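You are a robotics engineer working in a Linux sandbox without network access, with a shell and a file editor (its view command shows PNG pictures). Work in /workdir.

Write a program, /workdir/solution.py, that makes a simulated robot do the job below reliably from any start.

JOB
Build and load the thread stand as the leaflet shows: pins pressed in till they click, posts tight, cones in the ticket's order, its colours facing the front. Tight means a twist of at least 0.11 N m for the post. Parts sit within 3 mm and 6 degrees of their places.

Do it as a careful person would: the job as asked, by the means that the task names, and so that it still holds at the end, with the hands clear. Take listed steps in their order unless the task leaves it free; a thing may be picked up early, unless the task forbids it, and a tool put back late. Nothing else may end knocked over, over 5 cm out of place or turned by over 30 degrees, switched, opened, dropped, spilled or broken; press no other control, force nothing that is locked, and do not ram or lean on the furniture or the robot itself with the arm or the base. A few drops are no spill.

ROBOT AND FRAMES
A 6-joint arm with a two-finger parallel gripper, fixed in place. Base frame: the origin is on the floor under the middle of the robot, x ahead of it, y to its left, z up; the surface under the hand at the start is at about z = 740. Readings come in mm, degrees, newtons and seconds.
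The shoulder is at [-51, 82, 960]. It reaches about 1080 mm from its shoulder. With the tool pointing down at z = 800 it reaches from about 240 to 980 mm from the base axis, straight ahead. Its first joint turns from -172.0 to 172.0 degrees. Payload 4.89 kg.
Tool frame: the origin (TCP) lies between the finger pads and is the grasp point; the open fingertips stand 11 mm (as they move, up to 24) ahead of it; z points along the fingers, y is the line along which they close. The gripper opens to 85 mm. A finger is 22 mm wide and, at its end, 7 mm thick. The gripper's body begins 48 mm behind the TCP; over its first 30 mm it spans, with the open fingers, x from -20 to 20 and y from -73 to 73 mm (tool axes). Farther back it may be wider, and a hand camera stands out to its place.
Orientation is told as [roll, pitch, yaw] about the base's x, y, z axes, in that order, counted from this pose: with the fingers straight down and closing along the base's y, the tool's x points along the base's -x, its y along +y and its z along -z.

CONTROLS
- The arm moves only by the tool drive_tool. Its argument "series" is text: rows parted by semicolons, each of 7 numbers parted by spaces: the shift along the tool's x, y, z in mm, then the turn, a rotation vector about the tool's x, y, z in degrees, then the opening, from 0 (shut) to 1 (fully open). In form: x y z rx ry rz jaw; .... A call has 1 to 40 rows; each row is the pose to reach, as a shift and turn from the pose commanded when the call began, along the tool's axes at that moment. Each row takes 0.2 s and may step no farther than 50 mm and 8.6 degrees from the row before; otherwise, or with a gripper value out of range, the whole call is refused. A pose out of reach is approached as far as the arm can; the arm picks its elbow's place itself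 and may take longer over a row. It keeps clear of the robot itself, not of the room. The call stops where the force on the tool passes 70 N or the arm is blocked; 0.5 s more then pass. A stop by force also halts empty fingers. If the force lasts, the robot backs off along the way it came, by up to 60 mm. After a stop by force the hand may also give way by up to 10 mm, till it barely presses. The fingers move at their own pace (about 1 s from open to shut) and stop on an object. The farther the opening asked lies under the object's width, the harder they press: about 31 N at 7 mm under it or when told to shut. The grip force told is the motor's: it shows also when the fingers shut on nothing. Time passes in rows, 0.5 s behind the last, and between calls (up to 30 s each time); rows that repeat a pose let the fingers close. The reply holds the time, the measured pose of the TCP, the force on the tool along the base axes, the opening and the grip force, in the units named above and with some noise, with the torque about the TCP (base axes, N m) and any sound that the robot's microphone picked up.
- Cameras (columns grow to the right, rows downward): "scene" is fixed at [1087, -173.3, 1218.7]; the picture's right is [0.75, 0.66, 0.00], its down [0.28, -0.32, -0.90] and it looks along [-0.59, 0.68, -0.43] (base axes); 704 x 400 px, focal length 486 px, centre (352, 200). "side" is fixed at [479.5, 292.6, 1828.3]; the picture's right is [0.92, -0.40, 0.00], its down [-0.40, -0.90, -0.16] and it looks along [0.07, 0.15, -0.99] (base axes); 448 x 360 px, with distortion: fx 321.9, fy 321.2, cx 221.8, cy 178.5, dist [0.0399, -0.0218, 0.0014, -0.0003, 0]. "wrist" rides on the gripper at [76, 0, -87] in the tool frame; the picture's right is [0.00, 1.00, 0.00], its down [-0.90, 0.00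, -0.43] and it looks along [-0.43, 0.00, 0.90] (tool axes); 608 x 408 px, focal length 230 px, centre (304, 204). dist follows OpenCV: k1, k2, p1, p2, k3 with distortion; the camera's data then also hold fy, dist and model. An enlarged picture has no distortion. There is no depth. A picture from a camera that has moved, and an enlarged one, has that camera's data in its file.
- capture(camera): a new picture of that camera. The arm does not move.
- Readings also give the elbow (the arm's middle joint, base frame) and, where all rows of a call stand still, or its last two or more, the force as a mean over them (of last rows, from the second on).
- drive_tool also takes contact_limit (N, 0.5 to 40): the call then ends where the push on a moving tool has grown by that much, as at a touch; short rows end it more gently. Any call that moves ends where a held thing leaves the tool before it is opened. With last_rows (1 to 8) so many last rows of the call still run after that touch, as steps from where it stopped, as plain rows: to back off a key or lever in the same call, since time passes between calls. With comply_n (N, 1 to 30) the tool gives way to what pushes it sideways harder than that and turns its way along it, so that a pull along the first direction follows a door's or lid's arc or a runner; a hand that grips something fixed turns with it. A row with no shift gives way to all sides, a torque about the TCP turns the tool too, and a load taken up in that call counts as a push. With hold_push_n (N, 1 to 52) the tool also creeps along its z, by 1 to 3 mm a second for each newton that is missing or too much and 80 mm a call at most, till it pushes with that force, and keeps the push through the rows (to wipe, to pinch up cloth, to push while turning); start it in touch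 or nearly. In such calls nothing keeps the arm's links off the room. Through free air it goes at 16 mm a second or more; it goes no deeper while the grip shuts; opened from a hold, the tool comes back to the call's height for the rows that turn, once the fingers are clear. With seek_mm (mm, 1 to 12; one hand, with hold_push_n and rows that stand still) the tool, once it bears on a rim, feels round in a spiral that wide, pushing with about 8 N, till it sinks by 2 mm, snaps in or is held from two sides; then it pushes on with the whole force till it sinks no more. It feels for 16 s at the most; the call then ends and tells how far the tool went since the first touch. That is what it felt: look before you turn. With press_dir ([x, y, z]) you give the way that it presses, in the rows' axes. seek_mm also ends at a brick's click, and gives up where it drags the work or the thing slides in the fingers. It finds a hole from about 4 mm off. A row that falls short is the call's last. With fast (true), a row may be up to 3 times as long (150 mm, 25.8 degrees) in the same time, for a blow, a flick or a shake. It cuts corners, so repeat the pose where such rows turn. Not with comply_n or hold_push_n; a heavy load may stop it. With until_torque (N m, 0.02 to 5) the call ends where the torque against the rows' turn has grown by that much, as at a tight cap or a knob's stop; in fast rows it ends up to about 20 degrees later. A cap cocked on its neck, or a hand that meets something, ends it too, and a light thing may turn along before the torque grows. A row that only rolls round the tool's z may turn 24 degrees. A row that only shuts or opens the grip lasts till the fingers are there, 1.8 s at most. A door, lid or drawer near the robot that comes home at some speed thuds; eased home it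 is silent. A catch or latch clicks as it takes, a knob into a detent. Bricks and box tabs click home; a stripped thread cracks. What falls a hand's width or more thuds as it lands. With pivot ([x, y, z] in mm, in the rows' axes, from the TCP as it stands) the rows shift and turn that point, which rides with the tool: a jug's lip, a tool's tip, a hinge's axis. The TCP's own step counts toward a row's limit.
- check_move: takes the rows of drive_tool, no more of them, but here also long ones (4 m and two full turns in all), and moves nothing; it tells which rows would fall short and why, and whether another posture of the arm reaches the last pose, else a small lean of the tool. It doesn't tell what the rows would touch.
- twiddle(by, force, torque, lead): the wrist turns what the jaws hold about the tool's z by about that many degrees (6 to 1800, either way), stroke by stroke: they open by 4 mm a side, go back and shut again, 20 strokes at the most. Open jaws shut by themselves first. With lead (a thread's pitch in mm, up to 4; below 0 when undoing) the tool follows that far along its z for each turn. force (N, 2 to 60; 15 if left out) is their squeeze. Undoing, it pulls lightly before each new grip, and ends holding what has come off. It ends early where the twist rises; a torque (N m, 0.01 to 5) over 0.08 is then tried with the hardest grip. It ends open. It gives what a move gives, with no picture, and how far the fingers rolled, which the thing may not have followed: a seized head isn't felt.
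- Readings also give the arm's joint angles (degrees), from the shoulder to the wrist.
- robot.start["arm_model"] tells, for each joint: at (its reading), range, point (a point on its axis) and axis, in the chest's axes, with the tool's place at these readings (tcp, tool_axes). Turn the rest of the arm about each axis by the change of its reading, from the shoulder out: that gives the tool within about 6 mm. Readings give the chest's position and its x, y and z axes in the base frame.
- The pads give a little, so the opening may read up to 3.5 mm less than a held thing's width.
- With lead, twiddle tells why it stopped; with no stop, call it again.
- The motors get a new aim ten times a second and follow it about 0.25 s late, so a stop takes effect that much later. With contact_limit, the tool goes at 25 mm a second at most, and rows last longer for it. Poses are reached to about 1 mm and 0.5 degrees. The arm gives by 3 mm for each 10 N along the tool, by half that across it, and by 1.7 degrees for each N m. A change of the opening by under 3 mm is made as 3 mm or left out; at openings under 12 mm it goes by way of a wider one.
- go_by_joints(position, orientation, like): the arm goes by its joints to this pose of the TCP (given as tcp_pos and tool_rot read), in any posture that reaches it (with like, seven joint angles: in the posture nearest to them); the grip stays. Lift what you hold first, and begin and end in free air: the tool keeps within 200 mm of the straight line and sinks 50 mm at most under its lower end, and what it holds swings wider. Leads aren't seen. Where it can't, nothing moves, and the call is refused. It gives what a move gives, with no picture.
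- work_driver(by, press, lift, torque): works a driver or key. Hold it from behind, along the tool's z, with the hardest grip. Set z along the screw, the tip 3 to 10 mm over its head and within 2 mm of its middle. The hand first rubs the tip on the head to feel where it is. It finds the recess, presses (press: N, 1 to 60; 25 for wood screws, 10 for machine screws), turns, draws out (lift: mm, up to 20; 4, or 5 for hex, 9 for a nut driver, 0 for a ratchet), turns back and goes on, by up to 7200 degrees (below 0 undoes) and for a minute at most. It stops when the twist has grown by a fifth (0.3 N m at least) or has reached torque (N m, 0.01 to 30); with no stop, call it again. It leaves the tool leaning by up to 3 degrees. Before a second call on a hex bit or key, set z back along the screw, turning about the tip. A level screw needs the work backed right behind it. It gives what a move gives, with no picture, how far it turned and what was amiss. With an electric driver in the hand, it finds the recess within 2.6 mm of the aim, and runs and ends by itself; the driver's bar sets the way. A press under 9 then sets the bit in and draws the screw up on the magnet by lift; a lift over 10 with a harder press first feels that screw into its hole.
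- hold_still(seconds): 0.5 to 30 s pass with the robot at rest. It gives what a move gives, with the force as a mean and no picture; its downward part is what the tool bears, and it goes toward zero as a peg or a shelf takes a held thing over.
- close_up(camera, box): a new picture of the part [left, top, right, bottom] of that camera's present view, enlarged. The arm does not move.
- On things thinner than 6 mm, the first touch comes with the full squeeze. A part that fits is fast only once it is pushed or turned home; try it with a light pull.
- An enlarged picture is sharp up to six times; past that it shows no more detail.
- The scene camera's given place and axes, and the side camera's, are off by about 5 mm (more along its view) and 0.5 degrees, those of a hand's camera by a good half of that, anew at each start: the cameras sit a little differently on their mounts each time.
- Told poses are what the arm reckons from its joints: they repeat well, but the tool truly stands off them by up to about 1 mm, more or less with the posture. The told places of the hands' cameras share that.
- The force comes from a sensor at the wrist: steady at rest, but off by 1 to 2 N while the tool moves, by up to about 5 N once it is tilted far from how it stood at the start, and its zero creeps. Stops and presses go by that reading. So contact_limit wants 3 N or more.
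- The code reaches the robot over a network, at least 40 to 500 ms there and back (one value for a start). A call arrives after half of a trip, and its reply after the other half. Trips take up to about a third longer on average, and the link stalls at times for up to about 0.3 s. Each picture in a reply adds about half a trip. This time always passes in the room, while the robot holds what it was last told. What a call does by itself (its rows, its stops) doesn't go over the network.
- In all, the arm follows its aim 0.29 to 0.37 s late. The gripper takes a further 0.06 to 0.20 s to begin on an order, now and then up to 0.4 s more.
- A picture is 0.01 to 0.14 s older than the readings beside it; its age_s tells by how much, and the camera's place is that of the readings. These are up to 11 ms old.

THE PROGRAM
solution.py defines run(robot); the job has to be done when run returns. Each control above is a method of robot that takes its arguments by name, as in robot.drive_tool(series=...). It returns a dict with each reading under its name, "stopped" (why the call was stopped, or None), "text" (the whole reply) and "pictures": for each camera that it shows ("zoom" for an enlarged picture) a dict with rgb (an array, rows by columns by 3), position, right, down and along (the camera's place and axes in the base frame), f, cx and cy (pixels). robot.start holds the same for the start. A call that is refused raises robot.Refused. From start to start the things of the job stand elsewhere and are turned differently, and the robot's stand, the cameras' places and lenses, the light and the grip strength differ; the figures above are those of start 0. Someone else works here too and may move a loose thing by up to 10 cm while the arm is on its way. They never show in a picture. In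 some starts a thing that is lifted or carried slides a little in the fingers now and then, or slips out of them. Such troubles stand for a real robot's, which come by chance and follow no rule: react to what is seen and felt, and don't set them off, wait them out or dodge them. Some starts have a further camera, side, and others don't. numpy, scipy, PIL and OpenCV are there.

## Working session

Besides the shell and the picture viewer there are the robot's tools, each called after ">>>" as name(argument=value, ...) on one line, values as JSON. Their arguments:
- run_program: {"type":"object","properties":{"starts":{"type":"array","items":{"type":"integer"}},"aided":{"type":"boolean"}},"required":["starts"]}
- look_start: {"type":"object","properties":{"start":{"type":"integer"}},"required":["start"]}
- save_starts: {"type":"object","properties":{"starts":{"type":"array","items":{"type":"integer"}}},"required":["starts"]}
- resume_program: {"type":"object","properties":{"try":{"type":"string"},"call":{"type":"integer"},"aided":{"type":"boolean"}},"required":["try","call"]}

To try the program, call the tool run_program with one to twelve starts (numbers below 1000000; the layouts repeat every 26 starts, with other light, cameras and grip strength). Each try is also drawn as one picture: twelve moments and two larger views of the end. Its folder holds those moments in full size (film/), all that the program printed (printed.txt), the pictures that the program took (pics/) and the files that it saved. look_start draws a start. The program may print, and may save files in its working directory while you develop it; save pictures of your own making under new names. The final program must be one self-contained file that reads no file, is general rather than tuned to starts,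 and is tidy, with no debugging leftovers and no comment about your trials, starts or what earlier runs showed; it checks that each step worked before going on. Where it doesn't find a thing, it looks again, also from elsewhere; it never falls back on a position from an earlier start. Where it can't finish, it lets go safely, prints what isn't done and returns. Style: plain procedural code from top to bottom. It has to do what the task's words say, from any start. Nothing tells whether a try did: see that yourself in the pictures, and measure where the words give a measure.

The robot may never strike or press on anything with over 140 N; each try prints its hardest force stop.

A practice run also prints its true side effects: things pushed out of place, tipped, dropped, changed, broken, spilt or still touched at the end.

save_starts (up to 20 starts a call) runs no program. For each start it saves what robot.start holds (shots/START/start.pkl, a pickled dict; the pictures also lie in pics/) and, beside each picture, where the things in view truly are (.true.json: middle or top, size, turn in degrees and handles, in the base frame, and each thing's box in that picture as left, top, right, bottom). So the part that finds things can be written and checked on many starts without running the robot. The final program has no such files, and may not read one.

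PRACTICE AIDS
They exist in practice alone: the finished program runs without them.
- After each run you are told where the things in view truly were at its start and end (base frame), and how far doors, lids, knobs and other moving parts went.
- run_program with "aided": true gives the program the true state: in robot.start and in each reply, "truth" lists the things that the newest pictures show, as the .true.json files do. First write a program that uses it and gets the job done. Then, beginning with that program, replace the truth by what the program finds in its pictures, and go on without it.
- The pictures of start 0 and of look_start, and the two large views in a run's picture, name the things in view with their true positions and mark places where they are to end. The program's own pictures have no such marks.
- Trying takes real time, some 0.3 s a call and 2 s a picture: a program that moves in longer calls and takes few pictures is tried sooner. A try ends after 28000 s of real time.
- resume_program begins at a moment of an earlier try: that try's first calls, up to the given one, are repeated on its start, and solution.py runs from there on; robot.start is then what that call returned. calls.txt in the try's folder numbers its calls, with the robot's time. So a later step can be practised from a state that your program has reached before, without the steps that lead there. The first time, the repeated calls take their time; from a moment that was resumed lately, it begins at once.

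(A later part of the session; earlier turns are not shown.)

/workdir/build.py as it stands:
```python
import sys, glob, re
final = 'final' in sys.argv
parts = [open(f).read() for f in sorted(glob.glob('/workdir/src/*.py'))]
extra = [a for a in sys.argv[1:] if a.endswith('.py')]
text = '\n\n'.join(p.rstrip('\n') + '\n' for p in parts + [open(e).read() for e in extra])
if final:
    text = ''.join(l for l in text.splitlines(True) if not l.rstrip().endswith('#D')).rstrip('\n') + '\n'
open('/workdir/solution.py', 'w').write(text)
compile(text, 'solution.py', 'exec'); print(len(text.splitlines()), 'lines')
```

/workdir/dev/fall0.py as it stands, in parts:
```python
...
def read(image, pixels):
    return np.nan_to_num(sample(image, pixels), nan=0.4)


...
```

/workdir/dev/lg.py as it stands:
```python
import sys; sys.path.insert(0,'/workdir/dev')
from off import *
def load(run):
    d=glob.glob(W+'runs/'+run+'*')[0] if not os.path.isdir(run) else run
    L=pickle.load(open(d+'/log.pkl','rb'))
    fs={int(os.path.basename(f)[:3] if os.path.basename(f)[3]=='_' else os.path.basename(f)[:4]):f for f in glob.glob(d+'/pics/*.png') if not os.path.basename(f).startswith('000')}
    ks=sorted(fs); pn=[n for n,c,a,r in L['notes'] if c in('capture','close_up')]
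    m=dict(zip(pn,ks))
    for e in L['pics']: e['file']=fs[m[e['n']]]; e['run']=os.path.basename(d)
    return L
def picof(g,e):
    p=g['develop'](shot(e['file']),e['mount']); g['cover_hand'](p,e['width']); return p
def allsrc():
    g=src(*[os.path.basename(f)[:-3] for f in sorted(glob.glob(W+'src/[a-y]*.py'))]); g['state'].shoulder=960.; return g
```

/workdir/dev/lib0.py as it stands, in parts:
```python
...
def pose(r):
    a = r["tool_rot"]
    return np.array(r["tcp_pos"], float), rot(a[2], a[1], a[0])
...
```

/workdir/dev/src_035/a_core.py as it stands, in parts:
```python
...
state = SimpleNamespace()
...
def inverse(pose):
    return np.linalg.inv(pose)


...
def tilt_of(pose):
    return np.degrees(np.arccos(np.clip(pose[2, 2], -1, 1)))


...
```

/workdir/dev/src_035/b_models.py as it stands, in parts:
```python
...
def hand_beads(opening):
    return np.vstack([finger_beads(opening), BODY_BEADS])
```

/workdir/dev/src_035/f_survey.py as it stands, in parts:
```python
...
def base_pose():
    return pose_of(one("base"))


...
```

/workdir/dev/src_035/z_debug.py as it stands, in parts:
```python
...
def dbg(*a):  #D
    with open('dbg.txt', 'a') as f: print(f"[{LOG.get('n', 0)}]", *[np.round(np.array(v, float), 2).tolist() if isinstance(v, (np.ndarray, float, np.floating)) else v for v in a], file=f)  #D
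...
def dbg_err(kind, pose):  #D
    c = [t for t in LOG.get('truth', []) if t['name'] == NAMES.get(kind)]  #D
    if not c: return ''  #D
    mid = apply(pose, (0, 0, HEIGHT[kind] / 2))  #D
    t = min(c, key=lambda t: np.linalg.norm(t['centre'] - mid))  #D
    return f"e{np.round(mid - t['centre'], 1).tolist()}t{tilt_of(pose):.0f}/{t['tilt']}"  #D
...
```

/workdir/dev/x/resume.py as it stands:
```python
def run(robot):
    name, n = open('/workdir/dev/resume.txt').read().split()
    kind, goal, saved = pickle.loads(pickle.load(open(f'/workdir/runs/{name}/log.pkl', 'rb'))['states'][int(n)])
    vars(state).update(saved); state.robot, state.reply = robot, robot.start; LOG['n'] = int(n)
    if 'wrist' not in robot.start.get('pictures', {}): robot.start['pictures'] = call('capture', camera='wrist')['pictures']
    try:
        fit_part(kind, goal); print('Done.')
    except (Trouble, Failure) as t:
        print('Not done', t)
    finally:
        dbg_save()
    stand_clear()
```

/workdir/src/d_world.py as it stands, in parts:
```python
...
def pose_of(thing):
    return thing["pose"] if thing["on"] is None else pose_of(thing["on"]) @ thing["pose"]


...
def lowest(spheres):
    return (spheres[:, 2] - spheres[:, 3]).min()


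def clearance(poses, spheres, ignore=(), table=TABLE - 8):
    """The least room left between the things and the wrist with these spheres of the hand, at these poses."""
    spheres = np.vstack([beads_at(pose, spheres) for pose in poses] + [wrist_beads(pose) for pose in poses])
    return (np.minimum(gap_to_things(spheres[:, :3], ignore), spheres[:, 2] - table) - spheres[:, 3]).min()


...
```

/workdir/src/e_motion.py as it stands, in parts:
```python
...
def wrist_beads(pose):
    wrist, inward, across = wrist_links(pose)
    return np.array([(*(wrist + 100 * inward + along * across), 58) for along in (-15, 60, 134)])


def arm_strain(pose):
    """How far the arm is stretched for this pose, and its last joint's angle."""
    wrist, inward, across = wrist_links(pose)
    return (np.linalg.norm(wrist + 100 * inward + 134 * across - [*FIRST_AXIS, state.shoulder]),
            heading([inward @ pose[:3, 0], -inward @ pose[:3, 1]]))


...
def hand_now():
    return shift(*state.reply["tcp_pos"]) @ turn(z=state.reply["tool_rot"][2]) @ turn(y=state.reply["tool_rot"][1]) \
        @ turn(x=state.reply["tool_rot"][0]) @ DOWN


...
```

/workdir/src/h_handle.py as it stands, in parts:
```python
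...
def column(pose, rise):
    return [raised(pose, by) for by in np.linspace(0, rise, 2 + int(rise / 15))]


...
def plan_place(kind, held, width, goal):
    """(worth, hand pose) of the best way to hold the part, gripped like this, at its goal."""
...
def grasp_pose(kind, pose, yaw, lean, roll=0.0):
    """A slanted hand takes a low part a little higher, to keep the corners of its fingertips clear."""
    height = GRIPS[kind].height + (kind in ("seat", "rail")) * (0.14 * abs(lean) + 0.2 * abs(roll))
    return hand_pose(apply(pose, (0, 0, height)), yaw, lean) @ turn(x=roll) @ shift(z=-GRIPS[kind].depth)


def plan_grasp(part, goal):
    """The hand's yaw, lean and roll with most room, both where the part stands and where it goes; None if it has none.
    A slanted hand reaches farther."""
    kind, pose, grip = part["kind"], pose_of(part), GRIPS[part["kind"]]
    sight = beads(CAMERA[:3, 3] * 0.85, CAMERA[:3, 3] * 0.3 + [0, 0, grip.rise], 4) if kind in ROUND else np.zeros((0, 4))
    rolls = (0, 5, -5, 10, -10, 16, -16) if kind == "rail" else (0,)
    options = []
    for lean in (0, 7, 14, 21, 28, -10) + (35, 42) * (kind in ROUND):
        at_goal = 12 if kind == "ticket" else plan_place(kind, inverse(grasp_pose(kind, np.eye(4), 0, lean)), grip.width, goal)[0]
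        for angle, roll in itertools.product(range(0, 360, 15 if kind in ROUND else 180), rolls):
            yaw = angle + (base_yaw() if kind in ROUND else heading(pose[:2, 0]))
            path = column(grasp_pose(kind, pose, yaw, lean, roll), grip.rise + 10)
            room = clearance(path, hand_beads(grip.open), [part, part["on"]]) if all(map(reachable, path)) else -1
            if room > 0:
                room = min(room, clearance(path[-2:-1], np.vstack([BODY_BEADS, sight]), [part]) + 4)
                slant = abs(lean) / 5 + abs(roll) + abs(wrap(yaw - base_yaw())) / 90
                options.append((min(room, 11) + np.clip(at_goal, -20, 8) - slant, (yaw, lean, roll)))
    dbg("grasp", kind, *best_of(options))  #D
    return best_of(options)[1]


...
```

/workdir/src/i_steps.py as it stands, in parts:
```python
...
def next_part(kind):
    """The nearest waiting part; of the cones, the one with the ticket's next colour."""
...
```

```bash
cd /workdir && cat > /tmp/b.py <<'E'
import sys,time; sys.path.insert(0,'/workdir/dev')
from lg import *
g=allsrc(); st=g['state']; g['dbg']=lambda *a:0
L=pickle.load(open('/workdir/runs/038_start23/log.pkl','rb'))
globals().update({k:v for k,v in g.items() if not k.startswith('__')})
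kind,goal,S=pickle.loads(L['states'][266]); vars(st).update(S)
part=next_part(kind); pose=pose_of(part); print(pose[:3,3])
for lean in (21,28,35,42,50,57):
  for yaw in (0,15,30,45):
    path=column(grasp_pose(kind,pose,yaw,lean),60)
    print(lean,yaw,[round(x) for x in arm_strain(path[0])],[round(x) for x in arm_strain(path[-1])],round(lowest(wrist_beads(path[0]))-740),round(clearance(path,hand_beads(60),[part]),1), round(plan_place(kind, inverse(grasp_pose(kind, np.eye(4), 0, lean)), 39.2, base_pose()@goal)[0],1))
E
python3 /tmp/b.py; grep -n "fall short\|fell short\|out of reach" -r runs/03*/dbg.txt | head; cat dev/lib0.py | head -40
```

```text
[992.39155552 444.94366154 740.        ]
21 0 [848, 19] [853, 19] 197 20.2 11.3
21 15 [841, 3] [845, 3] 195 13.0 11.3
21 30 [839, -12] [844, -12] 196 11.9 11.3
21 45 [844, -28] [848, -28] 199 19.3 11.3
28 0 [827, 18] [830, 18] 173 -6.6 11.2
28 15 [817, 3] [820, 3] 171 -9.7 11.2
28 30 [815, -12] [818, -12] 172 -12.4 11.2
28 45 [820, -27] [823, -27] 176 -0.5 11.2
35 0 [809, 17] [810, 17] 147 -26.3 11.2
35 15 [797, 3] [798, 3] 144 -19.8 11.2
35 30 [794, -11] [795, -11] 145 -26.0 11.2
35 45 [800, -26] [802, -26] 150 -8.3 11.2
42 0 [796, 16] [795, 16] 118 -29.0 11.2
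42 15 [782, 3] [781, 3] 115 -15.7 11.2
42 30 [778, -11] [777, -11] 117 -21.4 11.2
42 45 [785, -25] [784, -25] 122 -4.0 11.2
50 0 [787, 15] [783, 15] 82 -17.9 10.3
50 15 [770, 2] [766, 2] 80 -28.9 10.3
50 30 [766, -10] [762, -10] 81 -11.7 10.3
50 45 [773, -23] [770, -23] 86 11.2 10.3
57 0 [784, 13] [778, 13] 50 -19.6 8.9
57 15 [766, 2] [759, 2] 48 -50.1 8.9
57 30 [761, -8] [754, -8] 48 -24.8 8.9
57 45 [769, -20] [763, -20] 53 3.8 8.9
import numpy as np, cv2, time, pickle
from scipy.spatial.transform import Rotation as Rot
R0 = np.diag([-1.0, 1.0, -1.0])
def rot(yaw, pitch=0.0, roll=0.0):
    return Rot.from_euler("xyz", [roll, pitch, yaw], degrees=True).as_matrix() @ R0
def tilt(yaw, t):
    "hand at yaw, then tilted so that fingers point forward (away from camera side) by t"
    return rot(yaw) @ Rot.from_euler("y", -t, degrees=True).as_matrix()
class S: pass
def init(robot):
    S.robot = robot; S.r = robot.start; S.jaw = min(1.0, robot.start["grip_width"]/85); sync()
def pose(r):
    a = r["tool_rot"]
    return np.array(r["tcp_pos"], float), rot(a[2], a[1], a[0])
def sync():
    S.p, S.R = pose(S.r)
def show(r, tag=""):
    print(tag, {k: r[k] for k in ("clock","tcp_pos","tool_rot","force","torque","grip_width","grasp_force","stopped") if k in r}, list(r.get("pictures",{}).keys()), [l for l in r["text"].split("\n") if l.split(":")[0] not in ("clock","tcp_pos","tool_rot","force","torque","grip_width","grasp_force","joint angles","elbow","chest position","chest axes")])
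def drive(rows, tag="", **kw):
    txt = "; ".join(" ".join("%.3f" % v for v in row) for row in rows)
    S.r = S.robot.drive_tool(series=txt, **kw)
    if tag: show(S.r, tag)
    return S.r
def move(p=None, R=None, jaw=None, step=40.0, astep=8.0, hold=2, tag="", **kw):
    p = S.p if p is None else np.array(p, float)
    R = S.R if R is None else R
    jaw = S.jaw if jaw is None else jaw
    while True:
        d = S.R.T @ (p - S.p); w = Rot.from_matrix(S.R.T @ R).as_rotvec(degrees=True)
        n = max(1, int(np.ceil(max(np.linalg.norm(d)/step, np.linalg.norm(w)/astep))))
        m = min(n, 40-hold)
        rows = [list(d*k/n)+list(w*k/n)+[jaw] for k in range(1, m+1)]
        if m == n: rows += [rows[-1]]*hold
        r = drive(rows, tag, **kw); S.jaw = jaw
        if r["stopped"]:
            sync(); return r
        S.p = S.p + S.R @ d*m/n; S.R = S.R @ Rot.from_rotvec(w*m/n, degrees=True).as_matrix()
        if m == n: return r
def proj(pic, P):
    d = np.array(P, float) - np.array(pic["position"])
```

```bash
cd /workdir && sed -i 's/(35, 42) \* (kind in ROUND)/(35, 42, 49) * (kind in ROUND)/' src/h_handle.py && python3 /tmp/a.py | sed -n '12,13p' && echo "038_start23 266" > dev/resume.txt && python3 build.py dev/x/resume.py
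```

```text
249 cone 817 [390.   0.   0.] 11.0 1.7
266 cone 1033 [60. 49.  0.] 10.3 1.2
2048 lines
```

>>> resume_program(try="038_start23", call=266, aided=true)

```text
start 23: the program ran to its end; ended at 860 s after 50 calls; force stops 0; side effects: none; picture: runs/040_start23/film.png
truly, at the start (base frame, mm): cone seat middle [428.0, 411.0, 751.0], turned 124.0 degrees; embroidery cone middle [864.0, 142.0, 783.0], turned -57.0 degrees; cone seat middle [281.0, 777.0, 751.0], turned 152.0 degrees; embroidery cone middle [990.0, 443.0, 783.0], turned -32.0 degrees; cone seat middle [506.0, 605.0, 751.0], turned 15.0 degrees; embroidery cone middle [648.0, 257.0, 783.0], turned -45.0 degrees; cone seat middle [615.0, 370.0, 751.0], turned 65.0 degrees; embroidery cone middle [948.0, 269.0, 783.0], turned -7.0 degrees; guide rail middle [784.0, 564.0, 746.0], turned -49.0 degrees; colour ticket middle [750.0, 282.0, 772.0], turned -47.0 degrees; spool pin middle [453.0, 813.0, 788.0], turned -59.0 degrees; spool pin middle [479.0, 770.0, 788.0], turned -59.0 degrees; spool pin middle [505.0, 728.0, 788.0], turned -59.0 degrees; spool pin middle [531.0, 685.0, 788.0], turned -59.0 degrees; post middle [513.0, 831.0, 826.0], turned -59.0 degrees; post middle [574.0, 728.0, 826.0], turned -59.0 degrees
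truly, at the end (base frame, mm): cone seat middle [634.0, 553.0, 771.0], turned 154.0 degrees; embroidery cone middle [635.0, 553.0, 808.0], turned -117.0 degrees; cone seat middle [766.0, 422.0, 771.0], turned 122.0 degrees; embroidery cone middle [678.0, 509.0, 808.0], turned -13.0 degrees; cone seat middle [722.0, 466.0, 771.0], turned 57.0 degrees; embroidery cone middle [648.0, 257.0, 783.0], turned -45.0 degrees; cone seat middle [678.0, 510.0, 771.0], turned 65.0 degrees; embroidery cone middle [948.0, 269.0, 783.0], turned -7.0 degrees; guide rail middle [784.0, 564.0, 746.0], turned -49.0 degrees; colour ticket middle [750.0, 282.0, 772.0], turned -47.0 degrees; spool pin middle [634.0, 554.0, 783.0], turned -75.0 degrees; spool pin middle [678.0, 510.0, 783.0], turned -121.0 degrees; spool pin middle [722.0, 466.0, 783.0], turned -135.0 degrees; spool pin middle [766.0, 422.0, 783.0], turned -120.0 degrees; post middle [595.0, 592.0, 843.0], turned -57.0 degrees; post middle [805.0, 383.0, 843.0], turned -71.0 degrees
Trying again: the cone slipped out of the fingers
Done.
```

```bash
cd /workdir && cut -c1-200 runs/040_start23/dbg.txt; sed -n '266,280p' runs/040_start23/calls.txt | cut -c1-260; ls runs | tail -3; cat dev/v1.py; python3 dev/v1.py 040_start23 266 290
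```

```text
[267] cones [0.71, 0.59, 0.04]
[270] cones [0.58, 0.04, 0.7]
[270] grasp cone 10.43 (np.float64(60.09129798895174), 42, 0)
[273] locate cone 0.94 [0.05, 0.98] e[-0.8, 1.5, -0.5]t0/0
[276] width 40.5 41.4 [-1.7, -2.1, 0.1]
[277] place cone 45.36
[278]     drive_tool stopped in row 5:..pose is now the measured one [] [983.8, 436.8, 922.5] [-2.3, -1.9, -0.4] 6.9
[278] TROUBLE the cone slipped out of the fingers
[283] base 0.84 0.83 [0.09, 0.52, -0.06]
[292] found cone 1.01e[-1.2, 0.5, 1.9]t3/0 1.01e[-1.2, 0.5, 2.0]t3/0 0.55e[-5.9, -3.3, -2.2]t174/0
[300] found cone 1.08e[-0.6, 0.7, 0.9]t3/0 1.07e[-0.8, 0.6, 1.1]t3/0 0.55e[-5.7, -3.3, -2.5]t174/0
[300] upright 0.87 740.38 e[-0.9, 0.7, -0.1]t0/0
[300] grasp cone 10.43 (np.float64(60.09129798895174), 42, 0)
[303] locate cone 0.92 [-0.36, 0.4] e[-1.2, 1.1, -0.1]t0/0
[306] width 39.9 42.7 [-2.3, -1.9, 0.4]
[307] place cone 39.02
[311] base 0.52 0.49 [0.75, 0.34, 0.03]
[312]     drive_tool stopped in row 23..as far along as the tool got [] [676.5, 499.5, 826.0] [-1.1, -2.8, 1.0] 39.6
[312] touch 0.39 [0.09, -0.12] [-1.1, -2.8, 1.0]
266 761.4 s drive_tool
267 761.4 s capture
268 764.0 s drive_tool
269 767.0 s drive_tool
270 767.0 s capture
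271 771.9 s drive_tool
272 774.6 s drive_tool
273 774.7 s close_up
274 776.1 s drive_tool
275 779.4 s drive_tool
276 781.6 s drive_tool
277 783.7 s drive_tool
278 785.4 s drive_tool
279 787.9 s drive_tool
280 790.4 s drive_tool
038_start23
038_start24
040_start23
import sys; sys.path.insert(0,'/workdir/dev')
from lg import *
L=load(sys.argv[1]); ns=[int(a) for a in sys.argv[2:]]
ims=[]
for e in L['pics']:
    if ns[0]<=e['n']<=ns[1]:
        im=cv2.imread(e['file']); cv2.putText(im,str(e['n']),(5,20),0,0.7,(0,0,255),2); ims.append(im)
cols=2 if len(ims)<=4 else 3
while len(ims)%cols: ims.append(ims[0]*0)
h,w=ims[0].shape[:2]
ims=[cv2.resize(i,(w,h)) for i in ims]
cv2.imwrite('/tmp/m.png',np.vstack([np.hstack(ims[i:i+cols]) for i in range(0,len(ims),cols)]))
```

```bash
cd /workdir && cat > dev/x/roll.py <<'E'
_pg, _cb = plan_grasp, check_base
def plan_grasp(part, goal):
    plan = _pg(part, goal); r = float(open('/workdir/dev/roll.txt').read())
    return (plan[0], plan[1], r * np.sign(plan[2])) if r else plan
def check_base(pic):
    if state.held: dbg('held', dbg_err('rail', hand_now() @ state.held['pose']), state.reply['grip_width'], 180 - tilt_of(hand_now()))
    return _cb(pic)
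E
echo 0 > dev/roll.txt; echo "038_start23 383" > dev/resume.txt && python3 build.py dev/x/resume.py dev/x/roll.py
```

```text
2057 lines
```

>>> resume_program(try="038_start23", call=383, aided=true)

```text
start 23: the program ran to its end; ended at 1047 s after 21 calls; force stops 0; side effects: none; picture: runs/041_start23/film.png
truly, at the start (base frame, mm): cone seat middle [428.0, 411.0, 751.0], turned 124.0 degrees; embroidery cone middle [864.0, 142.0, 783.0], turned -57.0 degrees; cone seat middle [281.0, 777.0, 751.0], turned 152.0 degrees; embroidery cone middle [990.0, 443.0, 783.0], turned -32.0 degrees; cone seat middle [506.0, 605.0, 751.0], turned 15.0 degrees; embroidery cone middle [648.0, 257.0, 783.0], turned -45.0 degrees; cone seat middle [615.0, 370.0, 751.0], turned 65.0 degrees; embroidery cone middle [948.0, 269.0, 783.0], turned -7.0 degrees; guide rail middle [784.0, 564.0, 746.0], turned -49.0 degrees; colour ticket middle [750.0, 282.0, 772.0], turned -47.0 degrees; spool pin middle [453.0, 813.0, 788.0], turned -59.0 degrees; spool pin middle [479.0, 770.0, 788.0], turned -59.0 degrees; spool pin middle [505.0, 728.0, 788.0], turned -59.0 degrees; spool pin middle [531.0, 685.0, 788.0], turned -59.0 degrees; post middle [513.0, 831.0, 826.0], turned -59.0 degrees; post middle [574.0, 728.0, 826.0], turned -59.0 degrees
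truly, at the end (base frame, mm): cone seat middle [634.0, 553.0, 771.0], turned 154.0 degrees; embroidery cone middle [635.0, 553.0, 808.0], turned -117.0 degrees; cone seat middle [766.0, 422.0, 771.0], turned 122.0 degrees; embroidery cone middle [896.0, 405.0, 783.0], turned -67.0 degrees; cone seat middle [722.0, 466.0, 771.0], turned 57.0 degrees; embroidery cone middle [680.0, 273.0, 760.0], turned -9.0 degrees; cone seat middle [678.0, 509.0, 771.0], turned 65.0 degrees; embroidery cone middle [948.0, 269.0, 783.0], turned -7.0 degrees; guide rail middle [700.0, 488.0, 916.0], turned -45.0 degrees; colour ticket middle [750.0, 282.0, 772.0], turned -47.0 degrees; spool pin middle [678.0, 510.0, 783.0], turned -121.0 degrees; spool pin middle [722.0, 466.0, 783.0], turned -135.0 degrees; spool pin middle [766.0, 422.0, 783.0], turned -120.0 degrees; post middle [595.0, 592.0, 843.0], turned -57.0 degrees; post middle [805.0, 383.0, 843.0], turned -71.0 degrees; thread stand base middle [694.0, 481.0, 756.0], turned -45.0 degrees
Trying again: the robot refused a call: row 1 steps farther than a row can; nothing moved
Done.
```

```bash
cd /workdir && cut -c1-200 $(ls -d runs/* | tail -1)/dbg.txt; echo 10 > dev/roll.txt
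```

```text
[384] TROUBLE the robot refused a call: row 1 steps farther than a row can; nothing moved
[387] grasp rail 11.5 (np.float64(310.84592493402744), 0, -5)
[390] locate rail 0.69 [0.26, -0.06] e[-0.7, -0.6, 0.0]t0/0
[393] width 22.8 43.3 [-0.5, -0.3, 2.2]
[394] place rail 90.21
[398] held e[-0.2, 0.2, -0.1]t0/0 22.5 5.3
[398] base 0.49 0.47 [0.42, 0.11, 0.05]
[399]     drive_tool stopped in row 13..as far along as the tool got [] [698.8, 486.1, 936.7] [-0.8, 0.3, 1.8] 22.5
[399] touch 0.84 [0.13, -0.4] [-0.8, 0.3, 1.8]
```

>>> resume_program(try="038_start23", call=383, aided=true)

```text
start 23: the program ran to its end; ended at 1047 s after 21 calls; force stops 0; side effects: none; picture: runs/042_start23/film.png
truly, at the start (base frame, mm): cone seat middle [428.0, 411.0, 751.0], turned 124.0 degrees; embroidery cone middle [864.0, 142.0, 783.0], turned -57.0 degrees; cone seat middle [281.0, 777.0, 751.0], turned 152.0 degrees; embroidery cone middle [990.0, 443.0, 783.0], turned -32.0 degrees; cone seat middle [506.0, 605.0, 751.0], turned 15.0 degrees; embroidery cone middle [648.0, 257.0, 783.0], turned -45.0 degrees; cone seat middle [615.0, 370.0, 751.0], turned 65.0 degrees; embroidery cone middle [948.0, 269.0, 783.0], turned -7.0 degrees; guide rail middle [784.0, 564.0, 746.0], turned -49.0 degrees; colour ticket middle [750.0, 282.0, 772.0], turned -47.0 degrees; spool pin middle [453.0, 813.0, 788.0], turned -59.0 degrees; spool pin middle [479.0, 770.0, 788.0], turned -59.0 degrees; spool pin middle [505.0, 728.0, 788.0], turned -59.0 degrees; spool pin middle [531.0, 685.0, 788.0], turned -59.0 degrees; post middle [513.0, 831.0, 826.0], turned -59.0 degrees; post middle [574.0, 728.0, 826.0], turned -59.0 degrees
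truly, at the end (base frame, mm): cone seat middle [634.0, 553.0, 771.0], turned 154.0 degrees; embroidery cone middle [635.0, 553.0, 808.0], turned -117.0 degrees; cone seat middle [766.0, 422.0, 771.0], turned 122.0 degrees; embroidery cone middle [896.0, 405.0, 783.0], turned -67.0 degrees; cone seat middle [722.0, 466.0, 771.0], turned 57.0 degrees; embroidery cone middle [680.0, 273.0, 760.0], turned -9.0 degrees; cone seat middle [678.0, 509.0, 771.0], turned 65.0 degrees; embroidery cone middle [948.0, 269.0, 783.0], turned -7.0 degrees; guide rail middle [700.0, 488.0, 916.0], turned -45.0 degrees; colour ticket middle [750.0, 282.0, 772.0], turned -47.0 degrees; spool pin middle [678.0, 510.0, 783.0], turned -121.0 degrees; spool pin middle [722.0, 466.0, 783.0], turned -135.0 degrees; spool pin middle [766.0, 422.0, 783.0], turned -120.0 degrees; post middle [595.0, 592.0, 843.0], turned -57.0 degrees; post middle [805.0, 383.0, 843.0], turned -71.0 degrees; thread stand base middle [694.0, 481.0, 756.0], turned -45.0 degrees
Trying again: the robot refused a call: row 1 steps farther than a row can; nothing moved
Done.
```

```bash
cd /workdir && cut -c1-200 $(ls -d runs/* | tail -1)/dbg.txt; echo 16 > dev/roll.txt
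```

```text
[384] TROUBLE the robot refused a call: row 1 steps farther than a row can; nothing moved
[387] grasp rail 11.5 (np.float64(310.86901903705456), 0, -5)
[390] locate rail 0.74 [-0.15, 0.24] e[-0.8, -0.5, 0.0]t0/0
[393] width 23.1 42.3 [-0.9, 0.0, 2.4]
[394] place rail 90.03
[398] held e[-0.9, 0.1, -0.2]t0/0 23.1 9.9
[398] base 0.47 0.46 [0.63, 0.19, 0.02]
[399]     drive_tool stopped in row 13..as far along as the tool got [] [697.3, 485.3, 937.6] [-0.4, 0.3, 1.9] 23.1
[399] touch 0.98 [-0.29, -0.58] [-0.4, 0.3, 1.9]
```

>>> resume_program(try="038_start23", call=383, aided=true)

```text
start 23: the program ran to its end; ended at 1047 s after 21 calls; force stops 0; side effects: none; picture: runs/043_start23/film.png
truly, at the start (base frame, mm): cone seat middle [428.0, 411.0, 751.0], turned 124.0 degrees; embroidery cone middle [864.0, 142.0, 783.0], turned -57.0 degrees; cone seat middle [281.0, 777.0, 751.0], turned 152.0 degrees; embroidery cone middle [990.0, 443.0, 783.0], turned -32.0 degrees; cone seat middle [506.0, 605.0, 751.0], turned 15.0 degrees; embroidery cone middle [648.0, 257.0, 783.0], turned -45.0 degrees; cone seat middle [615.0, 370.0, 751.0], turned 65.0 degrees; embroidery cone middle [948.0, 269.0, 783.0], turned -7.0 degrees; guide rail middle [784.0, 564.0, 746.0], turned -49.0 degrees; colour ticket middle [750.0, 282.0, 772.0], turned -47.0 degrees; spool pin middle [453.0, 813.0, 788.0], turned -59.0 degrees; spool pin middle [479.0, 770.0, 788.0], turned -59.0 degrees; spool pin middle [505.0, 728.0, 788.0], turned -59.0 degrees; spool pin middle [531.0, 685.0, 788.0], turned -59.0 degrees; post middle [513.0, 831.0, 826.0], turned -59.0 degrees; post middle [574.0, 728.0, 826.0], turned -59.0 degrees
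truly, at the end (base frame, mm): cone seat middle [634.0, 553.0, 771.0], turned 154.0 degrees; embroidery cone middle [635.0, 553.0, 808.0], turned -117.0 degrees; cone seat middle [766.0, 422.0, 771.0], turned 122.0 degrees; embroidery cone middle [896.0, 405.0, 783.0], turned -67.0 degrees; cone seat middle [722.0, 466.0, 771.0], turned 57.0 degrees; embroidery cone middle [680.0, 273.0, 760.0], turned -9.0 degrees; cone seat middle [678.0, 509.0, 771.0], turned 65.0 degrees; embroidery cone middle [948.0, 269.0, 783.0], turned -7.0 degrees; guide rail middle [700.0, 488.0, 916.0], turned -45.0 degrees; colour ticket middle [750.0, 282.0, 772.0], turned -47.0 degrees; spool pin middle [678.0, 510.0, 783.0], turned -121.0 degrees; spool pin middle [722.0, 466.0, 783.0], turned -135.0 degrees; spool pin middle [766.0, 422.0, 783.0], turned -120.0 degrees; post middle [595.0, 592.0, 843.0], turned -57.0 degrees; post middle [805.0, 383.0, 843.0], turned -71.0 degrees; thread stand base middle [694.0, 481.0, 756.0], turned -45.0 degrees
Trying again: the robot refused a call: row 1 steps farther than a row can; nothing moved
Done.
```

```bash
cd /workdir && cut -c1-200 $(ls -d runs/* | tail -1)/dbg.txt
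```

```text
[384] TROUBLE the robot refused a call: row 1 steps farther than a row can; nothing moved
[387] grasp rail 11.5 (np.float64(310.8580364591047), 0, -5)
[390] locate rail 0.83 [-0.26, -0.02] e[-0.8, -0.5, 0.0]t0/0
[393] width 23.7 42.3 [-1.2, 0.5, 2.1]
[394] place rail 90.03
[398] held e[-0.9, 0.4, -1.0]t0/1 23.1 15.8
[398] base 0.48 0.47 [0.24, 0.36, -0.01]
[399]     drive_tool stopped in row 13..as far along as the tool got [] [695.7, 483.8, 938.7] [-0.9, -0.1, 1.5] 23.1
[399] touch 0.56 [0.25, -0.62] [-0.9, -0.1, 1.5]
```

```bash
cd /workdir && tail -95 runs/037_start24/calls.txt | awk '{printf "%s:%s:%s ", $1,$2,substr($4,1,3)}'; echo; ls runs/037_start24/pics/*.png | tail -24 | xargs -n1 basename | tr '\n' ' '; cat m.py | head -20
```

```text
369:1097.2:dri 370:1099.2:dri 371:1102.9:dri 372:1104.7:dri 373:1107.0:dri 374:1113.3:dri 375:1115.5:dri 376:1118.4:dri 377:1124.4:dri 378:1125.7:dri 379:1127.7:dri 380:1131.7:dri 381:1135.6:dri 382:1135.9:cap 383:1138.4:dri 384:1138.7:cap 385:1142.4:dri 386:1144.3:dri 387:1144.6:clo 388:1147.5:dri 389:1147.8:clo 390:1150.6:dri 391:1150.9:clo 392:1153.6:dri 393:1153.9:clo 394:1160.1:dri 395:1160.4:clo 396:1163.3:dri 397:1163.6:clo 398:1166.4:dri 399:1166.7:clo 400:1169.4:dri 401:1169.7:clo 402:1177.6:dri 403:1181.0:dri 404:1181.3:cap 405:1183.1:dri 406:1186.0:dri 407:1187.8:dri 408:1190.0:dri 409:1193.2:dri 410:1198.1:dri 411:1199.8:dri 412:1201.4:dri 413:1201.7:cap 414:1205.6:dri 415:1206.9:dri 416:1209.1:dri 417:1210.8:dri 418:1214.6:dri 419:1214.9:cap 420:1218.8:dri 421:1222.0:dri 422:1222.3:clo 423:1224.0:dri 424:1227.0:dri 425:1228.7:dri 426:1230.8:dri 427:1232.4:dri 428:1235.0:dri 429:1235.2:cap 430:1237.9:dri 431:1242.8:dri 432:1244.6:dri 433:1246.3:dri 434:1248.3:dri 435:1250.0:dri 436:1251.8:dri 437:1254.2:dri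 438:1255.7:dri 439:1257.2:dri 440:1258.8:dri 441:1261.1:dri 442:1262.7:dri 443:1265.4:dri 444:1268.1:dri 445:1271.9:dri 446:1272.2:clo 447:1276.2:dri 448:1279.0:dri 449:1281.3:dri 450:1283.6:dri 451:1287.6:dri 452:1289.3:dri 453:1291.3:dri 454:1293.6:dri 455:1296.4:dri 456:1300.2:dri 457:1300.5:clo 458:1302.9:dri 459:1304.4:dri 460:1308.1:dri 461:1310.0:dri 462:1312.4:dri 463:1315.2:dri 
402_zoom.png 405_zoom.png 407_zoom.png 409_zoom.png 411_zoom.png 413_zoom.png 415_zoom.png 431_wrist.png 433_wrist.png 436_zoom.png 438_zoom.png 440_zoom.png 442_zoom.png 444_zoom.png 446_zoom.png 448_zoom.png 450_zoom.png 454_wrist.png 463_wrist.png 469_wrist.png 472_zoom.png 479_wrist.png 497_zoom.png 508_zoom.png import sys, cv2, numpy as np
# usage: m.py out cols scale files...
out, cols, sc = sys.argv[1], int(sys.argv[2]), float(sys.argv[3])
ims=[cv2.imread(f) for f in sys.argv[4:]]
H=max(i.shape[0] for i in ims); W=max(i.shape[1] for i in ims)
o=[]
for f,i in zip(sys.argv[4:],ims):
    c=np.zeros((H,W,3),np.uint8); c[:i.shape[0],:i.shape[1]]=i
    c=cv2.resize(c,None,fx=sc,fy=sc,interpolation=cv2.INTER_AREA)
    cv2.putText(c,f.split('/')[-1][:-4],(3,14),0,0.45,(0,255,255),1); o.append(c)
while len(o)%cols: o.append(o[0]*0)
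cv2.imwrite(out,np.vstack([np.hstack(o[i:i+cols]) for i in range(0,len(o),cols)]))
```

```bash
cd /workdir && sed -n '325,382p' runs/037_start24/calls.txt | awk '{printf "%s:%s:%s ", $1,$2,substr($4,1,3)}'; cd runs/037_start24/pics; ls *.png | tail -40 | head -20 | tr '\n' ' '; python3 /workdir/m.py /tmp/m.png 3 0.8 $(ls *.png | tail -30 | head -6) $(ls *.png | tail -18 | head -6)
```

```text
325:998.6:dri 326:1000.3:dri 327:1000.6:cap 328:1005.1:dri 329:1008.7:dri 330:1009.0:cap 331:1010.8:dri 332:1013.8:dri 333:1015.5:dri 334:1017.7:dri 335:1020.8:dri 336:1023.2:dri 337:1024.7:dri 338:1025.0:cap 339:1028.8:dri 340:1030.3:dri 341:1032.5:dri 342:1036.3:dri 343:1037.8:dri 344:1042.0:dri 345:1043.9:dri 346:1046.0:dri 347:1047.8:dri 348:1048.1:cap 349:1049.8:dri 350:1050.1:cap 351:1053.7:dri 352:1055.7:dri 353:1056.0:clo 354:1059.3:dri 355:1059.6:clo 356:1062.5:dri 357:1062.8:clo 358:1065.7:dri 359:1066.0:clo 360:1071.6:dri 361:1071.9:clo 362:1075.2:dri 363:1075.5:clo 364:1078.4:dri 365:1078.7:clo 366:1081.6:dri 367:1081.9:clo 368:1093.5:dri 369:1097.2:dri 370:1099.2:dri 371:1102.9:dri 372:1104.7:dri 373:1107.0:dri 374:1113.3:dri 375:1115.5:dri 376:1118.4:dri 377:1124.4:dri 378:1125.7:dri 379:1127.7:dri 380:1131.7:dri 381:1135.6:dri 382:1135.9:cap 317_wrist.png 320_zoom.png 328_wrist.png 335_wrist.png 338_zoom.png 346_wrist.png 352_wrist.png 356_zoom.png 364_wrist.png 370_wrist.png 373_wrist.png 376_wrist.png 385_wrist.png 395_wrist.png 397_wrist.png 400_zoom.png 402_zoom.png 405_zoom.png 407_zoom.png 409_zoom.png 
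```

View /tmp/m.png

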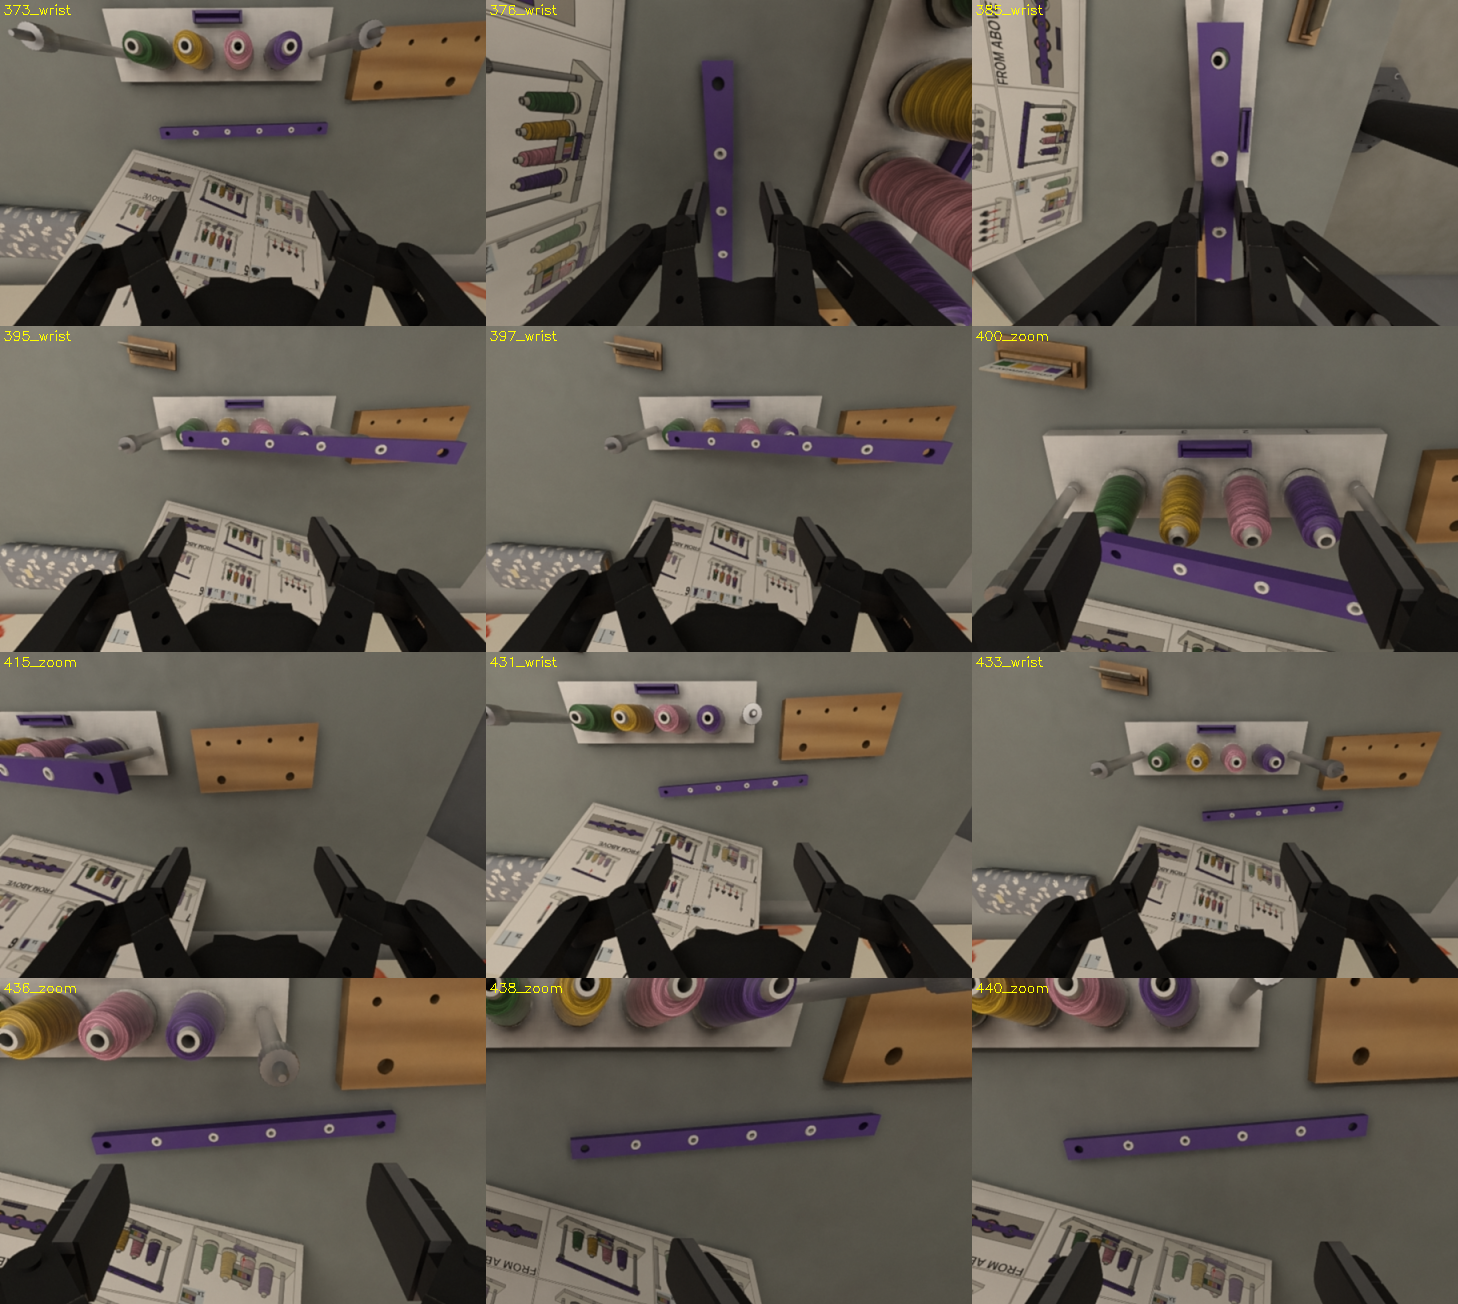

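```bash
cd /workdir && grep -n -A8 "grasp rail" runs/038_start24/dbg.txt | cut -c1-160; python3 - <<'E'
import sys; sys.path.insert(0,'/workdir/dev')
from lg import *
L=load('038_start24')
f=[e['file'] for e in L['pics'] if e['held'] and e['held']['kind']=='rail'][0]
a=cv2.imread(f); b=cv2.imread('runs/037_start24/pics/385_wrist.png')
cv2.imwrite('/tmp/m.png',cv2.resize(np.hstack([a[:,200:420],b[:,200:420]]),None,fx=2.5,fy=2.5,interpolation=cv2.INTER_CUBIC))
for p in (f.replace('.png','.json'),'runs/037_start24/pics/385_wrist.json'): print(open(p).read()[:330].replace('\n','').replace('  ',''))
E
```

```text
146:[357] grasp rail 17.6 (np.float64(136.53346277860442), 0)
147-[360] locate rail 0.63 [0.59, -0.34] e[-0.1, 0.0, 0.0]t0/0
148-[363] width 22.0 29.2 [0.0, -0.2, 1.3]
149-[364] place rail 90.03
150-[368] base 0.55 0.53 [0.32, 0.23, 0.06]
151-[369]     drive_tool stopped in row 13..as far along as the tool got [] [628.6, 488.0, 936.3] [-0.2, -0.2, 1.5] 22.0
152-[369] touch 1.3 [-0.56, 0.17] [-0.2, -0.2, 1.5]
153-[374] grasp ticket 17.91 (np.float64(-53.26311103938113), 0)
154-[377] locate ticket 0.79 [1.15, -0.3] e[0.2, -1.0, 0.0]t0/0
{"position": [682.1, 434.0, 1051.9], "right": [-0.7043, -0.7099, -0.0046], "down": [-0.6421, 0.6345, 0.4302], "along": [-0.3026, 0.3059, -0.9027], "f": 230.0, "cx": 304.0, "cy": 204.0, "age_s": 0.113}
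{"position": [682.2, 434.4, 1053.2], "right": [-0.705, -0.7092, -0.0017], "down": [-0.6435, 0.6388, 0.4218], "along": [-0.2981, 0.2984, -0.9067], "f": 230.0, "cx": 304.0, "cy": 204.0, "age_s": 0.115}
```

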